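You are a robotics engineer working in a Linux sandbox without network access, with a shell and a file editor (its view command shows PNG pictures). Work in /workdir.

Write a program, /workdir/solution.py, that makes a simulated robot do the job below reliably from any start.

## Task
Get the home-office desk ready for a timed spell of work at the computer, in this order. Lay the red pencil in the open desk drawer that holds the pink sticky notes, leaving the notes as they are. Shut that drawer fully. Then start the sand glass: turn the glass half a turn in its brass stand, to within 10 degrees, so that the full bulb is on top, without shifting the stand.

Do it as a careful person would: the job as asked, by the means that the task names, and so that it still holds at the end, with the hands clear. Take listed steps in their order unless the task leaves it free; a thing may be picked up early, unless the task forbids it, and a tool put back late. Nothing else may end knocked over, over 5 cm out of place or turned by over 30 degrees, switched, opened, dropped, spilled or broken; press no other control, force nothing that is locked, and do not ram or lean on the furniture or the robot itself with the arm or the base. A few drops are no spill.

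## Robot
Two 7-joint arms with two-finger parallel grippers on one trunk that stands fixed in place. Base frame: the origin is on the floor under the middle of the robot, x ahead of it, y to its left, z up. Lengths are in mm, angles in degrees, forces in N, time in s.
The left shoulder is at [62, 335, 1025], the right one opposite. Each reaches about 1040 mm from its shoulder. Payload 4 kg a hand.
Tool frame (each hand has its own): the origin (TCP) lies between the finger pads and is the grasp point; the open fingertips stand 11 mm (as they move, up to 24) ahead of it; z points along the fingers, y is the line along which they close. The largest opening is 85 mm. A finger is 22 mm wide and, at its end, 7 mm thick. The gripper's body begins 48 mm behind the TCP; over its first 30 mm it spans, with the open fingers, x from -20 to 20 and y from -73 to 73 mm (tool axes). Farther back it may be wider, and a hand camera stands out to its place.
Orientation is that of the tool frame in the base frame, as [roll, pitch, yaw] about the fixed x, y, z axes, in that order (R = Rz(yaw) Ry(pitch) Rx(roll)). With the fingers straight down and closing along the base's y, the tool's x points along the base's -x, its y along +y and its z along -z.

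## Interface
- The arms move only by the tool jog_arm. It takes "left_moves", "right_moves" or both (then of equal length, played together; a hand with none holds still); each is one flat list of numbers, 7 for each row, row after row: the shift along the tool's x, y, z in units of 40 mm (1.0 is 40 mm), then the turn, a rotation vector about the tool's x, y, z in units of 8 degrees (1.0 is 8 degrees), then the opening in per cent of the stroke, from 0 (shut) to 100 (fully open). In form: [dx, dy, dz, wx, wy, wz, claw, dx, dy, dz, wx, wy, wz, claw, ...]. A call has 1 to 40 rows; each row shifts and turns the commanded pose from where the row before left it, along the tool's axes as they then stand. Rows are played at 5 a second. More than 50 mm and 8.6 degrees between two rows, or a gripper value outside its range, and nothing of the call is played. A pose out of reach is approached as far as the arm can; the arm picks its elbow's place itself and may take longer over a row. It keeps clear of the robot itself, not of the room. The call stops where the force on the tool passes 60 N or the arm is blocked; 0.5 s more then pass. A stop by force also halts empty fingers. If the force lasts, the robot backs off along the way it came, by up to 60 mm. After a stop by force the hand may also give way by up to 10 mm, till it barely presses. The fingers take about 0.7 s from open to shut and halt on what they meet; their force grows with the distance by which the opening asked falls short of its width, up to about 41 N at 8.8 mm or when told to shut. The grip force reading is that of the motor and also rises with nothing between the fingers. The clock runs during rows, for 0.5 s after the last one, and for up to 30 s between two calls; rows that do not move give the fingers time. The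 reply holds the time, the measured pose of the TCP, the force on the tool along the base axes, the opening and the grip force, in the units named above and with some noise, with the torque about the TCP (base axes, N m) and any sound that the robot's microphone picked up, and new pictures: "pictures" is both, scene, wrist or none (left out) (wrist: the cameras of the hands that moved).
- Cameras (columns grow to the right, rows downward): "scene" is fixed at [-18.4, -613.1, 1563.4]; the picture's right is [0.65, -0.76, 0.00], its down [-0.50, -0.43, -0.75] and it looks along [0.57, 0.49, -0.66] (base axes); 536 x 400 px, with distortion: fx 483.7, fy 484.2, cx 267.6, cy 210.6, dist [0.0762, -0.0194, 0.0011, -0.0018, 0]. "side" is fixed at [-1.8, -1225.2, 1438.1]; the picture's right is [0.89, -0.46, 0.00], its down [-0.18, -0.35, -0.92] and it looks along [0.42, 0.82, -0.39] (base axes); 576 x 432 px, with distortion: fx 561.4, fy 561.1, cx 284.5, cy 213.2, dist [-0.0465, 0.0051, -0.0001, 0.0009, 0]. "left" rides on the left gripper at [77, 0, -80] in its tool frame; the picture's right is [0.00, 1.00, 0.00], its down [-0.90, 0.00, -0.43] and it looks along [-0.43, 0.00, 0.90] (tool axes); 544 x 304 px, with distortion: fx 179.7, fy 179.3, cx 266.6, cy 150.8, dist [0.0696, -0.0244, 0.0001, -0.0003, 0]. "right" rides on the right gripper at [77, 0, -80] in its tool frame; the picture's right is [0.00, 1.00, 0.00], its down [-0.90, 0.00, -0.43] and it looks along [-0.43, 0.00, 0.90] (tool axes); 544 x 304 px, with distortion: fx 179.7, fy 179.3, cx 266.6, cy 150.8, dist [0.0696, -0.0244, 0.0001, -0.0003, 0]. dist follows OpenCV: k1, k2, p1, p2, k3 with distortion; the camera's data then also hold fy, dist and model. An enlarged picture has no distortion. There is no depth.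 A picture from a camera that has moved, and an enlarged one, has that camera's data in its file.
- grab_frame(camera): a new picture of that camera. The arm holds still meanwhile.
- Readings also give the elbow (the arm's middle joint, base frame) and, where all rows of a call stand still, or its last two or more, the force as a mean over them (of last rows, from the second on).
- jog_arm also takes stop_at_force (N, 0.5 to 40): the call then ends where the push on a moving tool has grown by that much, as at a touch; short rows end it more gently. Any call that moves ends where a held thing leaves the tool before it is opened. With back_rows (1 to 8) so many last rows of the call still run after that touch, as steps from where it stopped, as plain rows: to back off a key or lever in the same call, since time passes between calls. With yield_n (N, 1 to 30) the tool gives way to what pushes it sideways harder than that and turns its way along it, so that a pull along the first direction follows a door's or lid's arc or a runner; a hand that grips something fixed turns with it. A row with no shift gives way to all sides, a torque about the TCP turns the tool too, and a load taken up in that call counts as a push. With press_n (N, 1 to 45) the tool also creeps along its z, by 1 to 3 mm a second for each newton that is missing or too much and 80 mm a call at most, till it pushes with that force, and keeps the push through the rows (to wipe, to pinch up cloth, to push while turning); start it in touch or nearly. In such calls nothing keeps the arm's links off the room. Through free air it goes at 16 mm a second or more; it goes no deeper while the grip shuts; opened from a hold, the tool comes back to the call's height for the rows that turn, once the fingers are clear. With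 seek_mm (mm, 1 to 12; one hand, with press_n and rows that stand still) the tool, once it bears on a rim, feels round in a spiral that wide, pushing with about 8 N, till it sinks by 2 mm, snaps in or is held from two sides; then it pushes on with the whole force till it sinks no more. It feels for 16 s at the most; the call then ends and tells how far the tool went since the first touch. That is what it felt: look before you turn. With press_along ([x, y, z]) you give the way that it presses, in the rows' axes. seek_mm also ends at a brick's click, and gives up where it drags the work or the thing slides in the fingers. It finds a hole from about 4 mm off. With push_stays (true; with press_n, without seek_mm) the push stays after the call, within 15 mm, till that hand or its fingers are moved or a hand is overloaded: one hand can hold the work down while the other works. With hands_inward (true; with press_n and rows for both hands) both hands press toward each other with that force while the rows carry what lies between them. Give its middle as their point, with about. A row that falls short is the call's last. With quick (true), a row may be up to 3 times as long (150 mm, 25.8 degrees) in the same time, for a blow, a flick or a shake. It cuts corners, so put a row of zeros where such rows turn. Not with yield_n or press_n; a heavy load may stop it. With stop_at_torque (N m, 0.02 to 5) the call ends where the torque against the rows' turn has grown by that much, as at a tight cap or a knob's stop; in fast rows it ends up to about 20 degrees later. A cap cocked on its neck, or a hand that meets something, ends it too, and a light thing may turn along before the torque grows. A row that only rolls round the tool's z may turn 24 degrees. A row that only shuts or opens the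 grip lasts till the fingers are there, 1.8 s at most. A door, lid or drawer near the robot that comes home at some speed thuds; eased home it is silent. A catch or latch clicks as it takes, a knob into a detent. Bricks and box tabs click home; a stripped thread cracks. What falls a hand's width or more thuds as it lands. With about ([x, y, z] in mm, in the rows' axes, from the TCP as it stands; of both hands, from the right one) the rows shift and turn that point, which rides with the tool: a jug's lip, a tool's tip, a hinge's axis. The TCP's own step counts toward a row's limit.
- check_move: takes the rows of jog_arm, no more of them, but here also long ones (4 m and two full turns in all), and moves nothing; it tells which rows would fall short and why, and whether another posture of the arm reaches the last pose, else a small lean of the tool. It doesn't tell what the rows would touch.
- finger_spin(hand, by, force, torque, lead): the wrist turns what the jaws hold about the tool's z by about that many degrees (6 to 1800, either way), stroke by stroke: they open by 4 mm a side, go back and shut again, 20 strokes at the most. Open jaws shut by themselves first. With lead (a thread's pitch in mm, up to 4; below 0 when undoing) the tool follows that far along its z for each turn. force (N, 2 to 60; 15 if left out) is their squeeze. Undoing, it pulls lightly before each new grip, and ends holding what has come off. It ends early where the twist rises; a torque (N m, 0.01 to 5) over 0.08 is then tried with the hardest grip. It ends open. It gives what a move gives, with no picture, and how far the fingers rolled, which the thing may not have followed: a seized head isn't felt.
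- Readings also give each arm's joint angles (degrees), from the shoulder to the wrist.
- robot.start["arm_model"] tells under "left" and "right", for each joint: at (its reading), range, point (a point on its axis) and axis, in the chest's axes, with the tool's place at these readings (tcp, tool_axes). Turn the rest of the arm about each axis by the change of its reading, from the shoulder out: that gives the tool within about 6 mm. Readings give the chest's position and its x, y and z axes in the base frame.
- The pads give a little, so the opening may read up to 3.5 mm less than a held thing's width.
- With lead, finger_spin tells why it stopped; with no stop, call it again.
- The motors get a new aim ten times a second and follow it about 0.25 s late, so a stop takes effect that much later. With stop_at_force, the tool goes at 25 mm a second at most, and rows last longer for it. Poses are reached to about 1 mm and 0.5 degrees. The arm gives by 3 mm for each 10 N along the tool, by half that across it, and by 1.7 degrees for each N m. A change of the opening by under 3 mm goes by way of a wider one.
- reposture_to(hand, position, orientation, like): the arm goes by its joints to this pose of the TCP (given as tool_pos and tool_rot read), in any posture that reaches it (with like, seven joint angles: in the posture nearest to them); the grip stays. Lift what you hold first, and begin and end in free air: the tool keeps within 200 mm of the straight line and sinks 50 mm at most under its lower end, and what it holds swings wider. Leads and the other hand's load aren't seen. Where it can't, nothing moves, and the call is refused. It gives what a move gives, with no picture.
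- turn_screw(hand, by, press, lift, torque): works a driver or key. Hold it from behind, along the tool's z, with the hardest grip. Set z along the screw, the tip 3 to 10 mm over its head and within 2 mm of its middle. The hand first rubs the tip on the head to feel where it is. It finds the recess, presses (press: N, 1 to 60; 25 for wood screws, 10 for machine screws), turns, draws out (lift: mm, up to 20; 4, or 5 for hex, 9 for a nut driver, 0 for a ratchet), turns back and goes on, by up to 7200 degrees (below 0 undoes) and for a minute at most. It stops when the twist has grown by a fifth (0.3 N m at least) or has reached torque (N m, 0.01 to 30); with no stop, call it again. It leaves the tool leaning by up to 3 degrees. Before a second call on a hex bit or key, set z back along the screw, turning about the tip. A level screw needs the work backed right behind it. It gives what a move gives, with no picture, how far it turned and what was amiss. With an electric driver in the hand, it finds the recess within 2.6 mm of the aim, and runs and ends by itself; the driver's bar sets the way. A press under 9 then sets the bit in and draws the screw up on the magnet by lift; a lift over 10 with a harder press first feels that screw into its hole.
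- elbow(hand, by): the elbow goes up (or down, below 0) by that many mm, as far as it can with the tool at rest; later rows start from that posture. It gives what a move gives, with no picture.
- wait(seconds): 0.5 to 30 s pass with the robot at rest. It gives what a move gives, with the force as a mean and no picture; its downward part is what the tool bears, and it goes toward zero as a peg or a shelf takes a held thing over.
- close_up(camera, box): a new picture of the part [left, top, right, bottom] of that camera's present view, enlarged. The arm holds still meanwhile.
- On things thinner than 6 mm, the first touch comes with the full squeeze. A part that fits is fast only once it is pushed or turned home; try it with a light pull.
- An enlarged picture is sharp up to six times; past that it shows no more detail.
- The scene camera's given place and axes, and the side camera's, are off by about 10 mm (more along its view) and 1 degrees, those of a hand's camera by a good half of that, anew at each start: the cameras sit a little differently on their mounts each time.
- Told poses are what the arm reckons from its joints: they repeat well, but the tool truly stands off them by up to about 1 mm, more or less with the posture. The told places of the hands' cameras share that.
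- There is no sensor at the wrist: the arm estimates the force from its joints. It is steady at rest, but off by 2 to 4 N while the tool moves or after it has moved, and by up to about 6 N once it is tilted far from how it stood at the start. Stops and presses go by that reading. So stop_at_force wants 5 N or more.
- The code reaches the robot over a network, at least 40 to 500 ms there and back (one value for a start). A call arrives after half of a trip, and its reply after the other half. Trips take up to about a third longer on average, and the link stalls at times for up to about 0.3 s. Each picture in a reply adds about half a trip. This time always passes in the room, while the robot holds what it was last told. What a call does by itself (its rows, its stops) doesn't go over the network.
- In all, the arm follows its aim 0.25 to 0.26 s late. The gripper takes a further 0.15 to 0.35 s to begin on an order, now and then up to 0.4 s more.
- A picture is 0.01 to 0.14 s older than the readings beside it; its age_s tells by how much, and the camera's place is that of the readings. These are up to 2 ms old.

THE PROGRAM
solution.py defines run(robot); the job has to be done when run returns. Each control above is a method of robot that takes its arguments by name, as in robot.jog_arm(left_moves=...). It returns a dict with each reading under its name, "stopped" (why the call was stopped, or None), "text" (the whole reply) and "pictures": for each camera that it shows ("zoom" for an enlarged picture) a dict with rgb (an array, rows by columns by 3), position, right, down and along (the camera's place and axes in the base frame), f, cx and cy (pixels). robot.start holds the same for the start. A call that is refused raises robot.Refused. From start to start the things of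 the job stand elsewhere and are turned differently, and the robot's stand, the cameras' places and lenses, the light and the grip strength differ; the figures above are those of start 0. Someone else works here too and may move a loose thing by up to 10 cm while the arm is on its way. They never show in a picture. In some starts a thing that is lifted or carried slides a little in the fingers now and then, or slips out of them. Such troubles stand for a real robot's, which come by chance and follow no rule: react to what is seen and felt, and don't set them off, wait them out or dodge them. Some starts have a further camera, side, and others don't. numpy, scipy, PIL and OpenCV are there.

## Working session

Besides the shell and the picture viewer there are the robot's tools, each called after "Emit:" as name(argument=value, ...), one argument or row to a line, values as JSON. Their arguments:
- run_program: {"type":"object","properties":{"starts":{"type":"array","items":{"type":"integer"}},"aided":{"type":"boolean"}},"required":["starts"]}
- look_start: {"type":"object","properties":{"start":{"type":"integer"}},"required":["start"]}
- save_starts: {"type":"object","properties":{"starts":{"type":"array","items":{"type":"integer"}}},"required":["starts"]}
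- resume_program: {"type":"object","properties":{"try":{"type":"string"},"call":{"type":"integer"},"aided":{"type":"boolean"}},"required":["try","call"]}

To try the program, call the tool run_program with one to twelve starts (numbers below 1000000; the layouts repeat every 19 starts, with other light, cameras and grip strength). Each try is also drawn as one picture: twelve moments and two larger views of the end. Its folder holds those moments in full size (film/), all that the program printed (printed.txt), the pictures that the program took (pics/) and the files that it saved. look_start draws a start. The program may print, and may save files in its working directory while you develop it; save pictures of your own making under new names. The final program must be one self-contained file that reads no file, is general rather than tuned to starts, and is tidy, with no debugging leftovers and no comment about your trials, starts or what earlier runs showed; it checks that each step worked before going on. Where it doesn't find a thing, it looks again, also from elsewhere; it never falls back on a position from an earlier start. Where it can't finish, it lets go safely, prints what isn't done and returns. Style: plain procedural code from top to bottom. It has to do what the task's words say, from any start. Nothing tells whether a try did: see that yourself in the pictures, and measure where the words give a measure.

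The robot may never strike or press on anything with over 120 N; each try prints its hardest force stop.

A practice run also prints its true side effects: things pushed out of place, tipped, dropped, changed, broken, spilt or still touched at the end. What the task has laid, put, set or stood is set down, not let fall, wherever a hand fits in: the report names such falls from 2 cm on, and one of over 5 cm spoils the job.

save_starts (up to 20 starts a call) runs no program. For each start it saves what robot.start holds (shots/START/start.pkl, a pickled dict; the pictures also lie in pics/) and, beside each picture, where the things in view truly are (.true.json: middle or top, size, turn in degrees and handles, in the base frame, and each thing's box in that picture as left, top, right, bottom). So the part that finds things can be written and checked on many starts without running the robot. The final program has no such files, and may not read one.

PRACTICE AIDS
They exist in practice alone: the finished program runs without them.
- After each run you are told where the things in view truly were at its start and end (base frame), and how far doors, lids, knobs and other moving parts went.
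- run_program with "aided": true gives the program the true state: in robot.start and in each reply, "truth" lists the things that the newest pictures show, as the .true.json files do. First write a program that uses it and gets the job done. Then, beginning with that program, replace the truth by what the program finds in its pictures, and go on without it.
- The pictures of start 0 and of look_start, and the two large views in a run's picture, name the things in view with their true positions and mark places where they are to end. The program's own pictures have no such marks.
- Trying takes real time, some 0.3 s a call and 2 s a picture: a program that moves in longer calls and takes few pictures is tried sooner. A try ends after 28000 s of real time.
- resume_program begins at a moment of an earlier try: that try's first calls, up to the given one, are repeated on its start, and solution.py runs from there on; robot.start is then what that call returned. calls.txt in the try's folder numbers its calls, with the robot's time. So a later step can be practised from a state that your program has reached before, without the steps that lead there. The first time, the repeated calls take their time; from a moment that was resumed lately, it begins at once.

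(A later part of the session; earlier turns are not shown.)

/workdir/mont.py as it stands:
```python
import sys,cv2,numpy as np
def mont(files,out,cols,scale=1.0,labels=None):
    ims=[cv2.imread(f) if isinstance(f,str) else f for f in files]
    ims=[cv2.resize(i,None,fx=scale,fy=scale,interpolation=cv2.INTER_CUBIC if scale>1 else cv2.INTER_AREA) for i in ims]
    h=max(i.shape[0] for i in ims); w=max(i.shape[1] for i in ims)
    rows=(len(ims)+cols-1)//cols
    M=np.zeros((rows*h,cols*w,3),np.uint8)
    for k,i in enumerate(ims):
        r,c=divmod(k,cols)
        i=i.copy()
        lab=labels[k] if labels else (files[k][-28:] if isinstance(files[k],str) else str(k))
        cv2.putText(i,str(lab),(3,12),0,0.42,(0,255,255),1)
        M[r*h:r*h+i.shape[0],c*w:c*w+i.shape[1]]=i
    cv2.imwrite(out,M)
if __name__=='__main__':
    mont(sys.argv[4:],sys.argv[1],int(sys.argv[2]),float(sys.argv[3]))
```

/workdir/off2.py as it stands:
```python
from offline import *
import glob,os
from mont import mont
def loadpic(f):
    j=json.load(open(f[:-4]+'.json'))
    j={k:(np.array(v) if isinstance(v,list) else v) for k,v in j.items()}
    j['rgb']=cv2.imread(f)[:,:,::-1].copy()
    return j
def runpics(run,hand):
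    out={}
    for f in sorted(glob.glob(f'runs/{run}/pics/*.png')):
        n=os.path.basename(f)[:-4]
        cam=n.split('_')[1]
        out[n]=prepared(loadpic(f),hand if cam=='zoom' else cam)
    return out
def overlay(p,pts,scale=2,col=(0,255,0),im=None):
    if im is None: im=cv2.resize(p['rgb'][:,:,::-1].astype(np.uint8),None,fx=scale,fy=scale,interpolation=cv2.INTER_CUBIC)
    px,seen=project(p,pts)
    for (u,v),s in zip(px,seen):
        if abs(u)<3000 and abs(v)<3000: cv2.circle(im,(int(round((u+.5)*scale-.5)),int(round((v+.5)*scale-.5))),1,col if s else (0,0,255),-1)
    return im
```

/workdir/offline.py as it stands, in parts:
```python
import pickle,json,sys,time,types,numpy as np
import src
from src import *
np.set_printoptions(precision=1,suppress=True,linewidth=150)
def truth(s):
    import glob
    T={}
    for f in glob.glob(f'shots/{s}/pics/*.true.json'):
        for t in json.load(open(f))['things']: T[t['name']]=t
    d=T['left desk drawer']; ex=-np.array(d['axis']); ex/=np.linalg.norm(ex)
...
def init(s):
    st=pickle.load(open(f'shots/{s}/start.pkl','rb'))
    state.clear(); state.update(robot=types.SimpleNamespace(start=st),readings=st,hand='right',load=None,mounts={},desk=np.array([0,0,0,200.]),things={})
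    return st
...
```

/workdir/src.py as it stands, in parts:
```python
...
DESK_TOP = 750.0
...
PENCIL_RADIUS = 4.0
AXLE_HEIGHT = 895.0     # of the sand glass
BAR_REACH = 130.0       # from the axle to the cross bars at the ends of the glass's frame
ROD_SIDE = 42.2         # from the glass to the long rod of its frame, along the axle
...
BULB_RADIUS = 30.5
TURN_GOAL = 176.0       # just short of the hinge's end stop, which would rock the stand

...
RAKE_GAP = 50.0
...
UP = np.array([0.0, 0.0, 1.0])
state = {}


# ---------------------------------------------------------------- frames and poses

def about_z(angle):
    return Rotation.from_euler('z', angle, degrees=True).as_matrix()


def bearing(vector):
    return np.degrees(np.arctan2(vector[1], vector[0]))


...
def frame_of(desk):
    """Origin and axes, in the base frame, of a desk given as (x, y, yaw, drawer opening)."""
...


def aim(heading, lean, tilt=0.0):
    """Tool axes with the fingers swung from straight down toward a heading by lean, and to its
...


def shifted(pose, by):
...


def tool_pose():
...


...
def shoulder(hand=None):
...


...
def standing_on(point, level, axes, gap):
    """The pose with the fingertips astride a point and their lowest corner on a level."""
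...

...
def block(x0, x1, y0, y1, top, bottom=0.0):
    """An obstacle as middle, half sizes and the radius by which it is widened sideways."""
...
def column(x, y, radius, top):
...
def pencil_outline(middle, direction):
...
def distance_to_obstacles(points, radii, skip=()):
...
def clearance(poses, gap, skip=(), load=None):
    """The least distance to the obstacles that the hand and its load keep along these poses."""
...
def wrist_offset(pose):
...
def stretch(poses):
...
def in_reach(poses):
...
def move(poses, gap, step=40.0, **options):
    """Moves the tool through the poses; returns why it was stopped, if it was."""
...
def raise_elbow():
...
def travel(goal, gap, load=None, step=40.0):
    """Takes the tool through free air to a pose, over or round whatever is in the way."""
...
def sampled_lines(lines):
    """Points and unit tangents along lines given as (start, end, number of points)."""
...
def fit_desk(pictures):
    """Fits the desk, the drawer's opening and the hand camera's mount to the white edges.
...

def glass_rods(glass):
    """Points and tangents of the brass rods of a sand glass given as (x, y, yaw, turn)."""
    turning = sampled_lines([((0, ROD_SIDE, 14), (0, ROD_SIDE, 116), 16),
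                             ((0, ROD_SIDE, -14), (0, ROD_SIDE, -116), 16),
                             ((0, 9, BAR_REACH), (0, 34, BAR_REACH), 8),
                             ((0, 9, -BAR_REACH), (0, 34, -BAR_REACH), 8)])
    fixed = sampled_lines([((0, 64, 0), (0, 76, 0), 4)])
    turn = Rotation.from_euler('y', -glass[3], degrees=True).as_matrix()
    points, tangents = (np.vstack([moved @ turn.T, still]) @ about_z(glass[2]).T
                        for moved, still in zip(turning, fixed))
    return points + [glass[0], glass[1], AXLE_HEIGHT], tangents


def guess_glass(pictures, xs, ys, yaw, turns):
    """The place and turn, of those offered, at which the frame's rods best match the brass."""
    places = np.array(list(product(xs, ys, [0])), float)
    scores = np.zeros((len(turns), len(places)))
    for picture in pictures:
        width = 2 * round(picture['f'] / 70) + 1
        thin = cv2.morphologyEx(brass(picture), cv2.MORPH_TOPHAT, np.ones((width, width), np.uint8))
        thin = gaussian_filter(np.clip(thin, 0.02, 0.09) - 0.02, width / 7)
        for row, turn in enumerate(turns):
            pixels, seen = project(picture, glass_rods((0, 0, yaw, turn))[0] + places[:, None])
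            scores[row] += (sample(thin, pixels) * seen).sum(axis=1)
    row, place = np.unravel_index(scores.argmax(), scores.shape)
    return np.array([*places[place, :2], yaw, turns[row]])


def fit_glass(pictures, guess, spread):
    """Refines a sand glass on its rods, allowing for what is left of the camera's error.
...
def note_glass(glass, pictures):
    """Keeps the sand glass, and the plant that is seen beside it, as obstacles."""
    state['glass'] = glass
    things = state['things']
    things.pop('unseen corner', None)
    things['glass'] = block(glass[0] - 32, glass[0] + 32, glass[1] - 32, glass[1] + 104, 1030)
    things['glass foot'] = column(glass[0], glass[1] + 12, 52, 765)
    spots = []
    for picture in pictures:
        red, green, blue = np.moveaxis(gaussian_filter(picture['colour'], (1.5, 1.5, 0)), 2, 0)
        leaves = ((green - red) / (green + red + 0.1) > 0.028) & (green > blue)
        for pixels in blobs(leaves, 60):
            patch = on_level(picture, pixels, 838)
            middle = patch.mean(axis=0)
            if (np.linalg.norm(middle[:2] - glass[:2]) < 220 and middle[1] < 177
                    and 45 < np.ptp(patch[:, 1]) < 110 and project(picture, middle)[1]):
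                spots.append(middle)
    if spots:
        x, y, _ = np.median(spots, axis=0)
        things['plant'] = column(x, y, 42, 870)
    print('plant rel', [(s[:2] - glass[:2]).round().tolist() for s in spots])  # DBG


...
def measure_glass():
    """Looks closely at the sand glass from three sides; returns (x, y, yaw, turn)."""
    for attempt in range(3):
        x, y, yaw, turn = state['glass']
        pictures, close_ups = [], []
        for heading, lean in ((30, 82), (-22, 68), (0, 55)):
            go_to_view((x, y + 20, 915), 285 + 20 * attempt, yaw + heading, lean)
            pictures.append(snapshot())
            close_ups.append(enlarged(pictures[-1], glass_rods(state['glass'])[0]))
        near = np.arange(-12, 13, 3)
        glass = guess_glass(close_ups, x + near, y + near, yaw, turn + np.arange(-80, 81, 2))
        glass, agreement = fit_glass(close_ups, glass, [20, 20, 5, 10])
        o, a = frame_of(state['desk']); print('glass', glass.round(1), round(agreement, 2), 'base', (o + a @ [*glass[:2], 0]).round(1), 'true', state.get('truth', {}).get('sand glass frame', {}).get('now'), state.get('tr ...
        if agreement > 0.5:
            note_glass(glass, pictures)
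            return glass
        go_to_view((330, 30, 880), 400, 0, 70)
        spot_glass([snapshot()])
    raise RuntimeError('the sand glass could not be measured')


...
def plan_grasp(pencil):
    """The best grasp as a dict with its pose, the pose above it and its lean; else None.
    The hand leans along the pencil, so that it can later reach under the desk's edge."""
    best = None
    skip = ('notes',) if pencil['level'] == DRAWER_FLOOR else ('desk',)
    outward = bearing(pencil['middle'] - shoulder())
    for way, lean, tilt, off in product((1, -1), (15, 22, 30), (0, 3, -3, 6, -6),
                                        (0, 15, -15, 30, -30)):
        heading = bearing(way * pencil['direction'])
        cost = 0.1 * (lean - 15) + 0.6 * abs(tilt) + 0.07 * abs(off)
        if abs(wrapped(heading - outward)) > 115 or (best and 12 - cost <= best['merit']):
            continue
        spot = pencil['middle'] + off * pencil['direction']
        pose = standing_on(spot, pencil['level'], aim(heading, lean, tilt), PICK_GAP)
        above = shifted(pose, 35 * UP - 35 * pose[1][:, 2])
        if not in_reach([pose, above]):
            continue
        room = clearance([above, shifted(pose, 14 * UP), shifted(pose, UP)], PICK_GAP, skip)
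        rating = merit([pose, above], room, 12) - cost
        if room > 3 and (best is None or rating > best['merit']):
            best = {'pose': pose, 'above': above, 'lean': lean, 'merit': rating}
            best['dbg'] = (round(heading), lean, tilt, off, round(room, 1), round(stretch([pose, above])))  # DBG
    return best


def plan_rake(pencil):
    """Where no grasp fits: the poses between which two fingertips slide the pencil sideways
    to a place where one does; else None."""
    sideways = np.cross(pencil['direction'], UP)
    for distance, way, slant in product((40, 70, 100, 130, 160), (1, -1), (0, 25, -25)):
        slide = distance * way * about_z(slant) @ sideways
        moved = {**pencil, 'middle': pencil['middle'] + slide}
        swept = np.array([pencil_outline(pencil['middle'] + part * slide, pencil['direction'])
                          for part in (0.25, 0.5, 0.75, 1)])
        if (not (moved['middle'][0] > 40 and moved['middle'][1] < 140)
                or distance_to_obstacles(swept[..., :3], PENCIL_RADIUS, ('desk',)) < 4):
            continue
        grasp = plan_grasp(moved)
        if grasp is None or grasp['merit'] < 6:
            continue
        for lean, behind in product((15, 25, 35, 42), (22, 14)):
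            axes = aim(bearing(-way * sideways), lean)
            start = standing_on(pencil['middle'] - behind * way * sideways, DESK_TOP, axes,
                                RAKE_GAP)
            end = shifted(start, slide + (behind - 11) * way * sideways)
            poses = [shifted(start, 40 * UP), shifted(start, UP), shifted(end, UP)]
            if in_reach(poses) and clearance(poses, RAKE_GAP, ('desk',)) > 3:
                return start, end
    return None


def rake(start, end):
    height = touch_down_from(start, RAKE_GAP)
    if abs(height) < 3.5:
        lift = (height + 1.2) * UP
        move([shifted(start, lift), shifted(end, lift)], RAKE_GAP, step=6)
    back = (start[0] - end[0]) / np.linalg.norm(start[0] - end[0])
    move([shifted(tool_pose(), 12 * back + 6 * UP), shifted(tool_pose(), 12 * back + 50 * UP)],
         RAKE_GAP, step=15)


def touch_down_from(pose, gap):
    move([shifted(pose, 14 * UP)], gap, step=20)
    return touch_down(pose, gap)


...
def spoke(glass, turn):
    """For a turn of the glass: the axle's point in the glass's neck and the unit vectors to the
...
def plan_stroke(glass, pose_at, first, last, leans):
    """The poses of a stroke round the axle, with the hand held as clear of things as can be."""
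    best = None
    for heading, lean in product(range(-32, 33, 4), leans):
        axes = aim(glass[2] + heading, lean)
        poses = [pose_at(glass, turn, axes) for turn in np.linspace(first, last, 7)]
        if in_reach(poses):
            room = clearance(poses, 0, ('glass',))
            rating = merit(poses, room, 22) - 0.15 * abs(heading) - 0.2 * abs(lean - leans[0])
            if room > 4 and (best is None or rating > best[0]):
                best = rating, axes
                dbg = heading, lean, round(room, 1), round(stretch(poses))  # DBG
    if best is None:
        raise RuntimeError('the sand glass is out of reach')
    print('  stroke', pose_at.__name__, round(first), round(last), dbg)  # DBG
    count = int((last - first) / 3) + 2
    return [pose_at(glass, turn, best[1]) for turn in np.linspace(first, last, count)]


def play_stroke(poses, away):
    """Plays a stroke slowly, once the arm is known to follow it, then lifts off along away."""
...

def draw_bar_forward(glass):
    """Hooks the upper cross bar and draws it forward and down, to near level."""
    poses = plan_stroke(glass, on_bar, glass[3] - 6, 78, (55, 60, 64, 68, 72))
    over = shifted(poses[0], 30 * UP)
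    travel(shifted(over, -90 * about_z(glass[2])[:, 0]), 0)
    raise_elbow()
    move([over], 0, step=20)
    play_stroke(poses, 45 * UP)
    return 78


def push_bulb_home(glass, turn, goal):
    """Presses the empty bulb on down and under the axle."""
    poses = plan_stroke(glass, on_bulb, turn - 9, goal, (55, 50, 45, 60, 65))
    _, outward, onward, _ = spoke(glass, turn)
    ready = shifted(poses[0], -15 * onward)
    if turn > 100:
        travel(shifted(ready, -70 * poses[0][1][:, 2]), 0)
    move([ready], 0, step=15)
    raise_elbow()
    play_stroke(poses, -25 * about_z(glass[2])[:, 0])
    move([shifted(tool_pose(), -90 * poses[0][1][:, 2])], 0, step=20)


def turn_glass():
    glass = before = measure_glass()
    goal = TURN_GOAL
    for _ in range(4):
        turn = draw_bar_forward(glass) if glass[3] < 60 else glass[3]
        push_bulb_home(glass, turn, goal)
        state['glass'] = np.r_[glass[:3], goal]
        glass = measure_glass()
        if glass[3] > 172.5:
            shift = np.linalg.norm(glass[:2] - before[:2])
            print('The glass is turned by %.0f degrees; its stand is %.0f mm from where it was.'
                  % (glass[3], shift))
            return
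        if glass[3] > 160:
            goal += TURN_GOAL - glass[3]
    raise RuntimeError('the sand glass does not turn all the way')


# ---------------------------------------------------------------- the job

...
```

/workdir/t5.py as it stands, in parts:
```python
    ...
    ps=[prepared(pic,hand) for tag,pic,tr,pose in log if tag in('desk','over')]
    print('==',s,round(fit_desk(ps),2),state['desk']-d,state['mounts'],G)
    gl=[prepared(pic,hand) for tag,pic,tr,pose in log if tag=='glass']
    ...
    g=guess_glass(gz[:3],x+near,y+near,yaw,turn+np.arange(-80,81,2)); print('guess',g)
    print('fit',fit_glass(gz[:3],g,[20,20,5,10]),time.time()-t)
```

View /workdir/v/a.png

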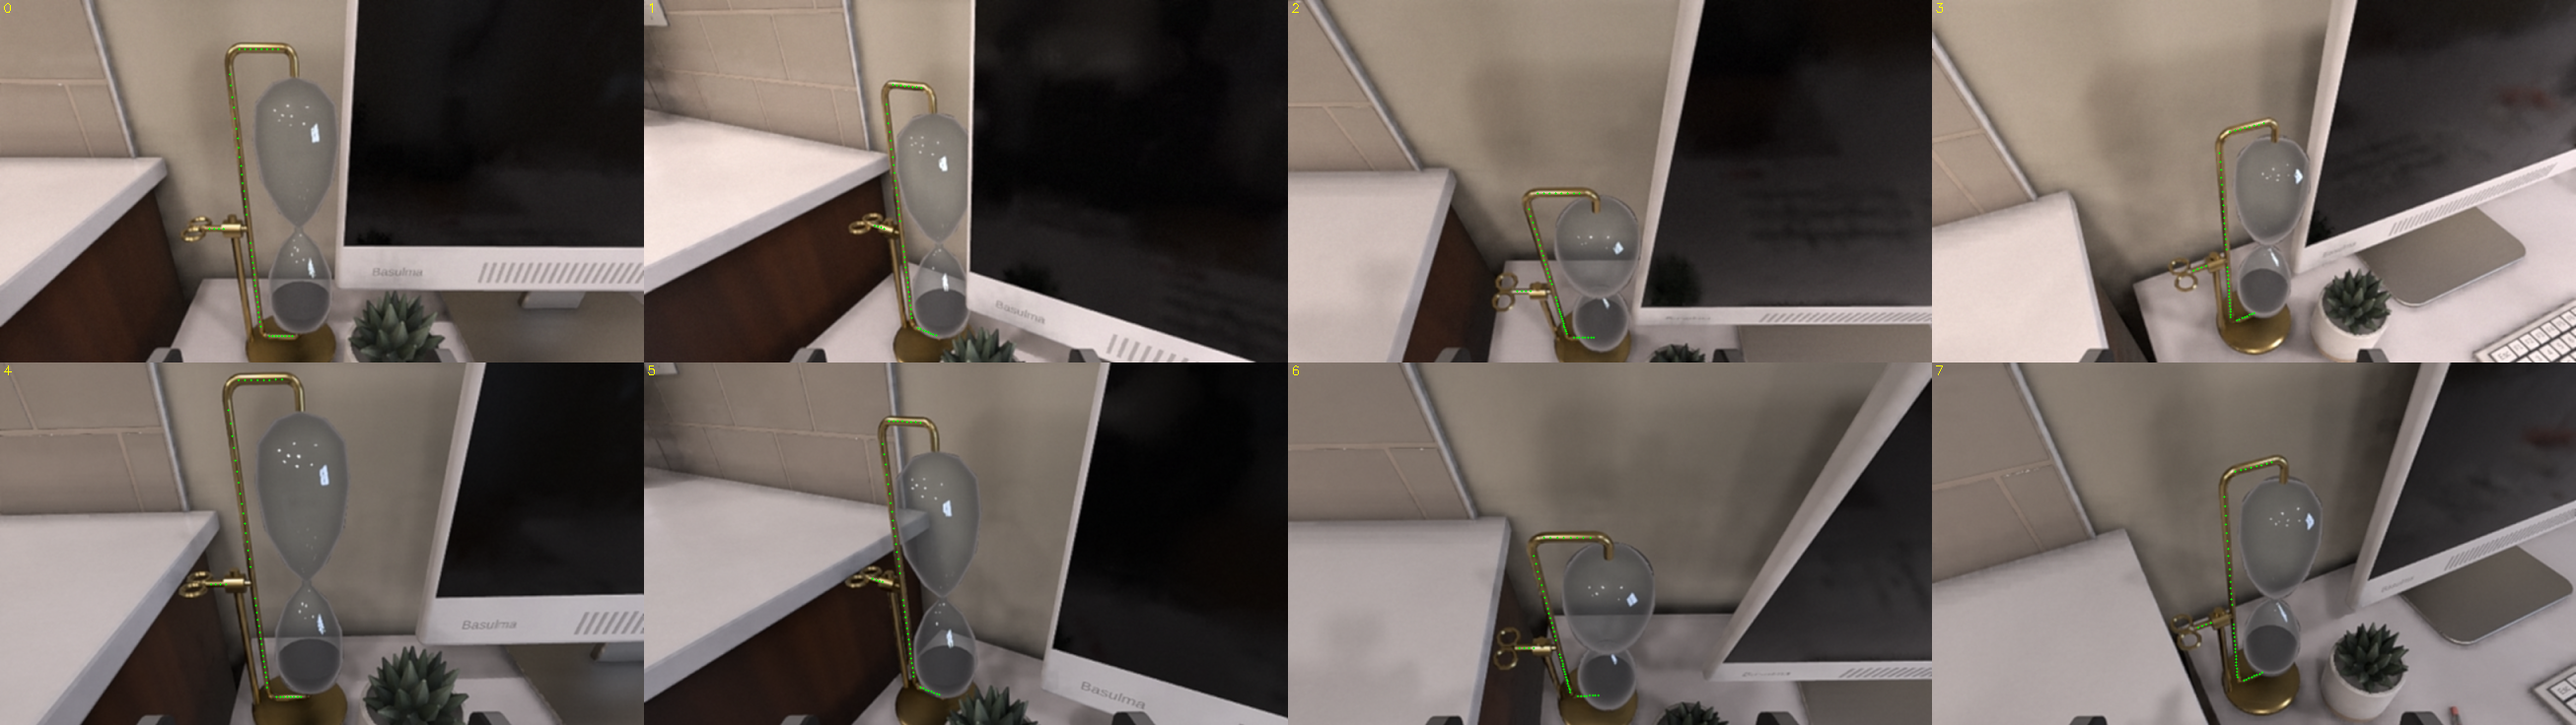

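```bash
cd /workdir; python3 - <<'EOF'
s=open('src.py').read()
a=s.index('def glass_rods('); b=s.index('def guess_glass(')
s=s[:a]+'''def glass_rods(glass):
    """Points and tangents of the brass rods of a sand glass given as (x, y, yaw, turn): the
    axle and whichever half of the frame is uppermost, since the other blends with the stand."""
    turning = sampled_lines([((0, ROD_SIDE, 16), (0, ROD_SIDE, 116), 16),
                             ((0, 9, BAR_REACH), (0, 34, BAR_REACH), 10)])
    fixed = sampled_lines([((0, 63, 0), (0, 77, 0), 6)])
    turn = Rotation.from_euler('y', 90 - (glass[3] + 90) % 180, degrees=True).as_matrix()
    points, tangents = (np.vstack([moved @ turn.T, still]) @ about_z(glass[2]).T
                        for moved, still in zip(turning, fixed))
    return points + [glass[0], glass[1], AXLE_HEIGHT], tangents


'''+s[b:]
s=s.replace('''    things['glass'] = block(glass[0] - 32, glass[0] + 32, glass[1] - 32, glass[1] + 104, 1030)
    things['glass foot'] = column(glass[0], glass[1] + 12, 52, 765)
''','''    x, y, _, turn = glass
    depth, _, height = BULB_RADIUS + 105 * np.abs(spoke((x, y, 0, 0), turn)[1])
    things['glass'] = block(x - depth, x + depth, y - 32, y + 104, AXLE_HEIGHT + height)
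    things['glass foot'] = column(x, y + 12, 52, 765)
''')
s=s.replace('''        glass = guess_glass(close_ups, x + near, y + near, yaw, turn + np.arange(-80, 81, 2))
        glass, agreement = fit_glass(close_ups, glass, [20, 20, 5, 10])
''','''        glass = guess_glass(pictures + close_ups, x + near, y + near, yaw,
                            turn + np.arange(-88, 89, 2))
        glass, agreement = fit_glass(pictures + close_ups, glass, [20, 20, 2, 10])
''')
s=s.replace("near = np.arange(-12, 13, 3)\n        glass = guess","near = np.arange(-18, 19, 3)\n        glass = guess")
s=s.replace("        x, y, _ = np.median(spots, axis=0)\n        things['plant'] = column(x, y, 42, 870)","        things['plant'] = column(*np.median(spots, axis=0)[:2], 42, 870)")
open('src.py','w').write(s)
s=open('t5.py').read()
s=s.replace("print('==',s,round(fit_desk(ps),2),state['desk']-d,state['mounts'],G)","print('==',s,round(fit_desk(ps),2),state['desk']-d,state['mounts'],G); state['desk']=d.copy()")
s=s.replace("gz[:3]","gz[:3]+gl[:3]").replace("[20,20,5,10]","[20,20,2,10]")
open('t5.py','w').write(s)
EOF
python3 t5.py | grep -v "^   mount change \[.0. \|plant"
```

```text
0.9267399267399268 [486.6   3.4  -0.  198.1] {'left': array([ 2. , -2.2,  2.1, -0.1, -0. ,  0.1])}
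spot glass [368.1  42.9   0.   -0.1] 0.97
0.5134203433990479
== 4 1.0 [-2.7 -1.3 -0.  -2.3] {'left': array([ 0.9,  0.6, -5.1,  0.1,  0.5,  0.1])} [366.1  74.2 895. ]
spot glass [370.3  75.7  -0.    0. ] 0.84
spot glass [360.   72.3   0.   -0. ] 0.97
spot glass [369.8  75.9  -0.1   0.7] 1.0
spot glass [367.   74.6   0.   -0. ] 1.0
guess [364.   74.6   0.   -2. ]
   mount change [-0.2  0.1  0.6 -0.1 -0.1  0. ]
fit (array([365.8,  75.2,   0. ,  -0.2]), np.float64(0.890625)) 0.7063231468200684
== 5 1.0 [-9.2 -0.3 -0.1 -8.2] {'left': array([ 4.4, -1.8, -5.8,  0.5,  0. ,  0. ])} [367.  33. 895.]
spot glass [366.4  32.1  -0.   -0. ] 0.97
spot glass [379.7  43.6  -0.   -0. ] 1.0
spot glass [365.9  32.6   0.   -0. ] 0.81
spot glass [366.2  31.9  -0.   -0. ] 0.97
guess [363.2  31.9  -0.   -2. ]
   mount change [ 1.1 -0.5  3.4  0.3  0.1 -0.2]
fit (array([367.7,  30.3,   0.7,   0.2]), np.float64(0.9114583333333334)) 0.6683089733123779
== 12 0.94 [13.1 13.4  0.1 18.5] {'left': array([-2.6,  0.2, 13.7, -0.2,  0.2,  0.7])} [366.8  96.2 895. ]
spot glass [359.4  95.4   0.    0. ] 0.91
spot glass [377.6 105.3  -0.    0. ] 0.97
spot glass [369.8  97.7  -0.1   0.6] 0.97
spot glass [367.7  96.9   0.   -0.1] 1.0
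guess [370.7  96.9   0.    1.9]
   mount change [ 0.6  0.1  2.3  0.2 -0.1  0.1]
fit (array([368.6,  95.8,   0.3,   0.5]), np.float64(0.8489583333333334)) 0.7036128044128418
== 15 0.92 [-5.4 -0.   0.1 -7.3] {'right': array([-2. ,  0.9, -9.2, -0.1,  0.1,  0.2])} [336.  74. 895.]
spot glass [333.6  73.7  -0.    0. ] 0.94
spot glass [348.8  84.2   0.    0. ] 0.94
spot glass [340.9  74.8  -0.1   0.3] 1.0
spot glass [340.7  72.2   0.1  -0.2] 1.0
guess [340.7  75.2   0.1  -0.2]
   mount change [ 0.5  0.9  3.5 -0.3  0.1  0.3]
fit (array([337.5,  72.1,  -1.4,   1.1]), np.float64(0.8854166666666666)) 0.7240469455718994
== 16 0.92 [-15.3  -0.1   0.1 -14.9] {'right': array([ 1. , -3.3, -8.2, -0.9,  0. , -0.1])} [367.  32. 895.]
spot glass [359.8  30.7   0.    0. ] 0.88
spot glass [378.2  41.3  -0.   -0. ] 1.0
   mount change [0.  0.1 0.3 0.  0.  0. ]
spot glass [365.9  32.    0.   -0.1] 0.97
spot glass [365.9  33.2   0.   -0. ] 0.97
guess [371.9  33.2   0.    2. ]
   mount change [-0.2 -0.1  1.5  0.1 -0.2 -0.1]
fit (array([366.3,  32.6,   0.3,  -0.1]), np.float64(0.875)) 0.7659335136413574
```

```bash
cd /workdir; python3 - <<'EOF'
s=open('src.py').read()
a=s.index('def draw_bar_forward('); b=s.index('# ---------------------------------------------------------------- the job')
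s=s[:a]+'''def draw_bar_forward(glass):
    """Hooks the upper cross bar and draws it forward and down, to near level."""
    poses = plan_stroke(glass, on_bar, glass[3] - 6, BAR_GOAL, (55, 60, 64, 68, 72))
    over = shifted(poses[0], 30 * UP)
    travel(shifted(over, -90 * about_z(glass[2])[:, 0]), 0)
    raise_elbow()
    move([over], 0, step=20)
    play_stroke(poses, 45 * UP)
    move([shifted(tool_pose(), -70 * poses[0][1][:, 2])], 0, step=20)


def push_bulb_home(glass, goal):
    """Presses the empty bulb on down and under the axle."""
    poses = plan_stroke(glass, on_bulb, glass[3] - 9, goal, (55, 50, 45, 60, 65))
    ready = shifted(poses[0], -15 * spoke(glass, glass[3])[2])
    travel(shifted(ready, -70 * ready[1][:, 2]), 0)
    raise_elbow()
    move([ready], 0, step=15)
    play_stroke(poses, -25 * about_z(glass[2])[:, 0])
    move([shifted(tool_pose(), -90 * ready[1][:, 2])], 0, step=20)


def turn_glass():
    """Turns the glass in two strokes and measures it after each."""
    glass = before = measure_glass()
    goal = TURN_GOAL
    for _ in range(5):
        if glass[3] < BAR_GOAL - 18:
            draw_bar_forward(glass)
            expected = (glass[3] + 3 * BAR_GOAL) / 4
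        else:
            push_bulb_home(glass, goal)
            expected = (glass[3] + 3 * goal) / 4
        note_glass([*glass[:3], expected], [])
        glass = measure_glass()
        if glass[3] > 172.5:
            shift = np.linalg.norm(glass[:2] - before[:2])
            print('The glass is turned by %.0f degrees; its stand is %.0f mm from where it was.'
                  % (glass[3], shift))
            return
        if glass[3] > 160:
            goal += TURN_GOAL - glass[3]
    raise RuntimeError('the sand glass does not turn all the way')


'''+s[b:]
s=s.replace("TURN_GOAL = 176.0 ","BAR_GOAL = 78.0         # the turn at which the fingers change from the frame to the bulb\nTURN_GOAL = 176.0 ")
s=s.replace("    state['glass'] = glass\n    things = state['things']","    state['glass'] = np.array(glass)\n    things = state['things']")
open('src.py','w').write(s)
EOF
cp src.py solution.py
```

```text
(no output)
```

Emit:
run_program(
  starts=[7],
  aided=true,
)

```text
start 7: the program ran to its end; ended at 185 s after 96 calls; force stops 0; side effects: none; picture: runs/007_start7/film.png
truly, at the start (base frame, mm): pencil middle [547.0, -77.0, 754.0], turned -21.0 degrees; left desk drawer floor top [455.0, 3.0, 637.0], turned -90.0 degrees; left desk drawer middle [455.0, 3.0, 656.0], slid to 200.0 (shut 0.0, open 320.0); sand glass frame middle [854.0, 46.0, 895.0], turned to 0.0 degrees (shut 0.0, open 180.0)
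truly, at the end (base frame, mm): pencil middle [612.0, -76.0, 641.0], turned 0.0 degrees; left desk drawer middle [655.0, 3.0, 656.0], slid to -0.0 (shut 0.0, open 320.0); sand glass frame middle [854.0, 46.0, 895.0], turned to 174.4 degrees (shut 0.0, open 180.0); potted succulent middle [786.0, -34.0, 810.0], turned -90.0 degrees; sand glass middle [854.0, 58.0, 828.0], turned -90.0 degrees; computer screen middle [862.0, -268.0, 1015.0], turned to -0.0 degrees (shut 0.0, open 18.0); esc key middle [676.0, -205.0, 761.0], slid to -0.0 (shut 0.0, open 2.0); one key middle [656.0, -200.0, 761.0], slid to -0.0 (shut 0.0, open 2.0); tab key middle [635.0, -205.0, 761.0], slid to -0.0 (shut 0.0, open 2.0); two key middle [656.0, -219.0, 761.0], slid to -0.0 (shut 0.0, open 2.0); caps key middle [615.0, -207.0, 761.0], slid to -0.0 (shut 0.0, open 2.0); sticky notes middle [670.0, 84.0, 642.0], turned -73.0 degrees; function one key middle [676.0, -229.0, 761.0], slid to -0.0 (shut 0.0, open 2.0); shift key middle [594.0, -212.0, 761.0], slid to -0.0 (shut 0.0, open 2.0); q key middle [635.0, -229.0, 761.0], slid to -0.0 (shut 0.0, open 2.0); ctrl key middle [574.0, -202.0, 761.0], slid to -0.0 (shut 0.0, open 2.0)
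truly, parts that move: left desk drawer slides from 0 (shut) to 320 (open) mm: 200 at the start, -0 to 200 on the way, -0 at the end; sand glass frame turns from 0 (shut) to 180 (open) degrees: 0 at the start, 0 to 174.4 on the way, 174.4 at the end; number pad clear key slides from 0 (shut) to 2 (open) mm: -0 at the start, -0 to -0 on the way, -0 at the end; ctrl key slides from 0 (shut) to 2 (open) mm: -0 at the start, -0 to -0 on the way, -0 at the end; alt key slides from 0 (shut) to 2 (open) mm: -0 at the start, -0 to -0 on the way, -0 at the end; shift key slides from 0 (shut) to 2 (open) mm: -0 at the start, -0 to -0 on the way, -0 at the end; caps key slides from 0 (shut) to 2 (open) mm: -0 at the start, -0 to -0 on the way, -0 at the end; z key slides from 0 (shut) to 2 (open) mm: -0 at the start, -0 to -0 on the way, -0 at the end
[556.4 -80.3 754. ] 158.8 137 (-21, 15, 0, 0, np.float64(69.9), 576)
  seen [553.1 -78.1 754. ] 159.0 137
   stopped jog_arm stopped in row 7 (left hand): the force on the tool changed by as much as was asked; the commanded pose now lies on the row's line, as far along as the tool got [0.7, -0.8, -1.1]
  touch at 8.0
pencil [ 117.8 -122.2  754. ] base [ 604.7 -119.5  754. ] 157.8 134 (-22, 15, 0, 0, np.float64(31.8), 636)
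  seen [ 603.4 -118.1  754. ] 158.1 137
   stopped jog_arm stopped in row 10 (left hand): the force on the tool changed by as much as was asked; the commanded pose now lies on the row's line, as far along as the tool got [-0.3, -1.8, 2.0]
  touch at 1.0
  gap 6.7
  lay 102 -79 -14 room 11.9 way 12.6 (38, 0.2, 692)
  slide 0.3
  lay 102 -79 -14 room 11.9 way 12.6 (38, 0.2, 692)
   stopped jog_arm stopped in row 14 (left hand): the force on the tool changed by as much as was asked; the commanded pose now lies on the row's line, as far along as the tool got [0.3, -0.9, 1.1]
  laid at 0.4 6.4
after laying {'middle': array([-68.28504479, -79.52195604, 641.        ]), 'direction': array([-0.99996889,  0.00788844, -0.        ]), 'length': np.float64(133.20068169416112), 'level': 637.0}
push 0 0 14 35
   short by [-3.5  0.1 -1.5] [89.3, 66.8, 48.8, 117.8, -127.0, 14.7, 56.3]
   stopped jog_arm stopped in row 15 (left hand): the force on the tool changed by as much as was asked; the commanded pose now lies on the row's line, as far along as the tool got [-1.1, -0.7, 0.6]
  reached 0.7 [-1.1, -0.7, 0.6]
   mount change [-0.36  0.36  3.87 -0.21 -0.05 -0.01]
glass [3.68e+02 4.46e+01 1.00e-01 1.00e-01] 0.94 base [855.4  46.5   0. ] true 0.0 [854.0, 46.0, 895.0]
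plant rel [[-72.0, -81.0]]
  stroke on_bar -6 78 (-12, 55, np.float64(23.1), 639)
plant rel []
   elbow [140.0, -83.1, 1004.1]
   mount change [ 0.5  -0.   -1.65 -0.58 -0.02 -0.  ]
glass [365.9  45.3   0.5  80.5] 0.69 base [853.3  47.3   0. ] true 78.8 [854.0, 46.0, 895.0]
plant rel [[-70.0, -83.0]]
  stroke on_bulb 72 176 (-20, 55, np.float64(22.1), 532)
plant rel []
   elbow [143.0, -82.0, 1004.0]
   short by [-0.9 -2.9 -0.6] [38.3, 29.1, 32.1, 113.5, 30.6, -34.0, -36.0]
   mount change [ 1.17 -1.05  4.83 -0.35 -0.09 -0.04]
glass [369.   43.1   0.4 174.7] 0.95 base [856.4  45.1   0. ] true 174.4 [854.0, 46.0, 895.0]
plant rel [[-73.0, -81.0]]
The glass is turned by 175 degrees; its stand is 2 mm from where it was.
Done: the pencil is in the drawer, the drawer is shut and the sand glass runs.
```

```bash
cd /workdir; head -12 runs/007_start7/printed.txt | cut -c1-200; ls runs/007_start7/pics/*.png | xargs -n1 basename | tr '\n' ' '; cd runs/007_start7/pics; python3 ../../../mont.py ../../../v/a.png 3 1 $(ls *.png | tail -n +11)
```

```text
rough desk [486.3   0.5  -1.6 200. ] lead 2.09
desk [ 4.873e+02  3.100e+00 -2.000e-01  1.989e+02] mount [ 0.95 -2.17  1.76 -0.12  0.22  0.21] agree 1.0
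   mount change [-0.01  0.6   2.1  -0.24  0.02  0.01]
spot glass [ 3.669e+02  4.380e+01  0.000e+00 -1.000e-01] 0.97
plant rel [[-67.0, -79.0]]
pencil [ 69.4 -83.1 754. ] base [556.4 -80.3 754. ] 158.8 137 (-21, 15, 0, 0, np.float64(69.9), 576)
  seen [553.1 -78.1 754. ] 159.0 137
   stopped jog_arm stopped in row 7 (left hand): the force on the tool changed by as much as was asked; the commanded pose now lies on the row's line, as far along as the tool got [0.7, -0.8, -1.1]
  touch at 8.0
pencil [ 117.8 -122.2  754. ] base [ 604.7 -119.5  754. ] 157.8 134 (-22, 15, 0, 0, np.float64(31.8), 636)
  seen [ 603.4 -118.1  754. ] 158.1 137
   stopped jog_arm stopped in row 10 (left hand): the force on the tool changed by as much as was asked; the commanded pose now lies on the row's line, as far along as the tool got [-0.3, -1.8, 2.0]
000_left.png 000_right.png 000_scene.png 000_side.png 006_left.png 009_left.png 011_left.png 014_left.png 016_left.png 019_left.png 023_left.png 030_left.png 034_left.png 042_left.png 052_left.png 064_left.png 066_left.png 067_zoom.png 070_left.png 071_zoom.png 073_left.png 074_zoom.png 088_left.png 089_zoom.png 091_left.png 092_zoom.png 094_left.png 095_zoom.png 108_left.png 109_zoom.png 114_left.png 115_zoom.png 117_left.png 118_zoom.png 
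```

View /workdir/v/a.png

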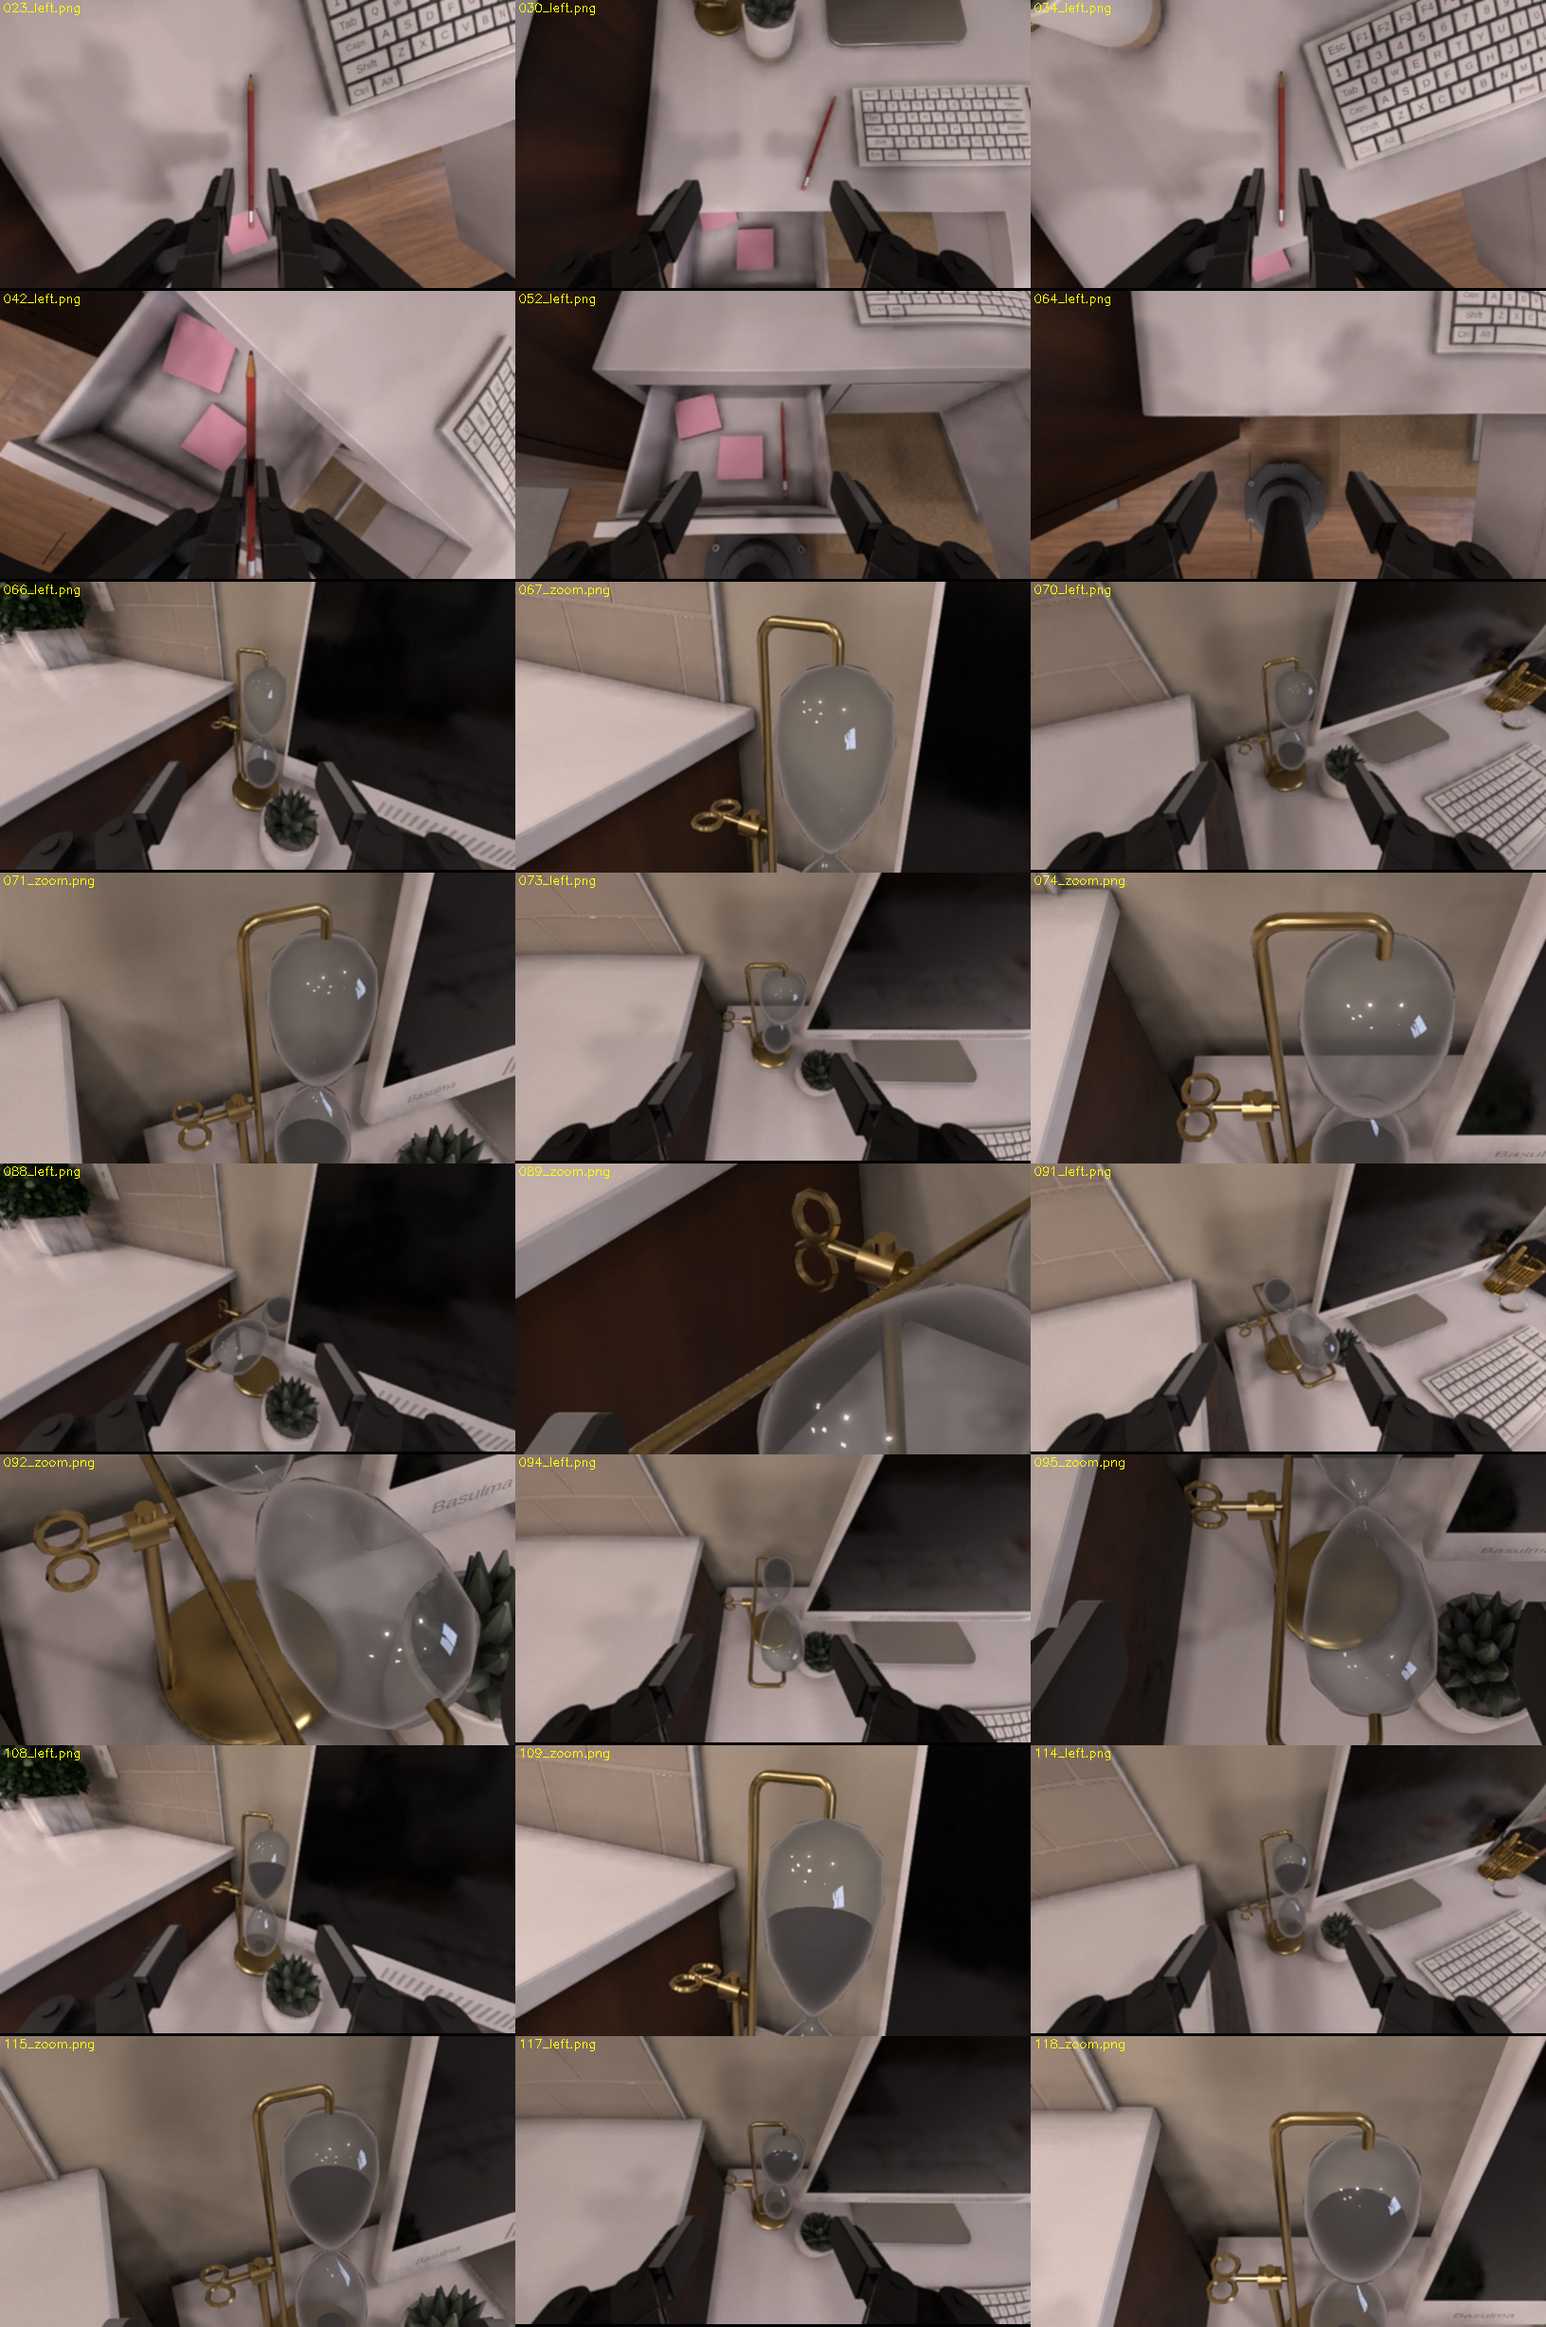

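```bash
cd /workdir; python3 - <<'EOF'
import re
s=open('src.py').read()
out=[]
for l in s.split('\n'):
    if l.endswith('# DBG'): l=l.replace('print(','dbg(')
    out.append(l)
s='\n'.join(out)
s=s.replace("                dbg = heading, lean, round(room, 1), round(stretch(poses))  # DBG","                info = heading, lean, round(float(room), 1), round(stretch(poses))  # DBG").replace("round(last), dbg)  # DBG","round(last), info)  # DBG")
s=s.replace("state = {}\n","""state = {}
np.set_printoptions(precision=2, suppress=True)  # DBG
def dbg(*a):  # DBG
    if state.get('offline'): return print(*a)  # DBG
    with open('dbg.txt', 'a') as f: print('%3.0f' % state['readings'].get('time_s', 0), *a, file=f)  # DBG
def arm_room():  # DBG
    if not state['desk'][:3].any(): return  # DBG
    o, a = frame_of(state['desk']); e = a.T @ (np.array(state['readings'][state['hand'] + '_elbow']) - o); w = wrist_offset(tool_pose()) + shoulder()  # DBG
    r = distance_to_obstacles(np.vstack([np.linspace(shoulder(), e, 10), np.linspace(e, w, 10)]), 55)  # DBG
    if r < 25: dbg('   ARM ROOM', round(r), 'elbow', e.round(), 'wrist', w.round())  # DBG
""",1)
s=s.replace("    if state['readings'][state['hand'] + '_elbow'][2] < 1100: dbg('   elbow', state['readings'][state['hand'] + '_elbow'])  # DBG","    arm_room()  # DBG")
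s=s.replace("dbg('   stopped', control, reply['stopped'], state['readings'].get(state['hand'] + '_contact_force'))","dbg('   STOP', control, reply['stopped'][:110], state['readings'].get(state['hand'] + '_contact_force')) if 'as much as was asked' not in reply['stopped'] else None")
s=s.replace("TURN_GOAL = 176.0 ","TURN_GOAL = 177.5 ").replace("glass[3] > 172.5","glass[3] > 173")
a=s.index('def plan_rake('); b=s.index('def touch_down_from(')
s=s[:a]+'''def plan_rake(pencil):
    """Where no grasp fits: the poses along which two fingertips slide the pencil sideways to a
    place where one does; else None."""
    sideways = np.cross(pencil['direction'], UP)
    parts = np.linspace(0, 1, 6)
    for distance, way, slant in product((40, 70, 100, 130, 160), (1, -1), (0, 25, -25)):
        slide = distance * way * about_z(slant) @ sideways
        moved = {**pencil, 'middle': pencil['middle'] + slide}
        swept = np.array([pencil_outline(pencil['middle'] + part * slide, pencil['direction'])
                          for part in parts[1:]])
        if (not (moved['middle'][0] > 40 and moved['middle'][1] < 140)
                or distance_to_obstacles(swept[..., :3], PENCIL_RADIUS, ('desk',)) < 4):
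            continue
        grasp = plan_grasp(moved)
        if grasp is None or grasp['merit'] < 6:
            continue
        for first, last, behind in product((10, 18, 26, 34, 42), (10, 18, 26), (22, 14)):
            start = pencil['middle'] - behind * way * sideways
            end = moved['middle'] - 11 * way * sideways
            poses = [standing_on(start + part * (end - start), DESK_TOP,
                                 aim(bearing(-way * sideways), first + part * (last - first)),
                                 RAKE_GAP) for part in parts]
            checked = [shifted(poses[0], 40 * UP), *poses]
            if in_reach(checked) and clearance(checked, RAKE_GAP, ('desk',)) > 3:
                dbg('  rake plan', distance, slant, first, last, behind)  # DBG
                return poses
    return None


def rake(poses):
    height = touch_down_from(poses[0], RAKE_GAP)
    dbg('  rake touch', round(height, 1))  # DBG
    if abs(height) < 3.5:
        move([shifted(pose, (height + 1.2) * UP) for pose in poses], RAKE_GAP, step=5)
    back = (poses[0][0] - poses[-1][0]) * [1, 1, 0]
    back *= 12 / np.linalg.norm(back)
    move([shifted(tool_pose(), back + 6 * UP), shifted(tool_pose(), back + 50 * UP)], RAKE_GAP,
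         step=15)


'''+s[b:]
s=s.replace("""            dbg('  rake', stroke[0][0].round(), stroke[1][0].round())  # DBG
            rake(*stroke)""","            rake(stroke)")
s=s.replace("(round(heading), lean, tilt, off, round(room, 1),","(round(heading), lean, tilt, off, round(float(room), 1),")
s=s.replace("dbg('after laying', pencil)","dbg('after laying', pencil['middle'], round(bearing(pencil['direction'])), round(pencil['length']))")
s=s.replace("    dbg('plant rel', [(s[:2] - glass[:2]).round().tolist() for s in spots])  # DBG","    if pictures: dbg('  plant rel', [(s[:2] - glass[:2]).round().tolist() for s in spots])  # DBG")
s=s.replace("    dbg('   mount change', (values - first)[4:].round(2))  # DBG\n","")
open('src.py','w').write(s)
s=open('offline.py').read()
s=s.replace("things={})","things={},offline=True)")
open('offline.py','w').write(s)
EOF
python3 t2.py 4 6 | grep rake; cp src.py solution.py
```

```text
  rake plan 130 0 34 10 22
  rake (array([118.3, -69.2, 776. ]), array([107.5, -45. , 776.3]))
  rake plan 40 0 34 10 14
  rake (array([152.3, 146.8, 776. ]), array([150.5, 140.2, 776.3]))
```

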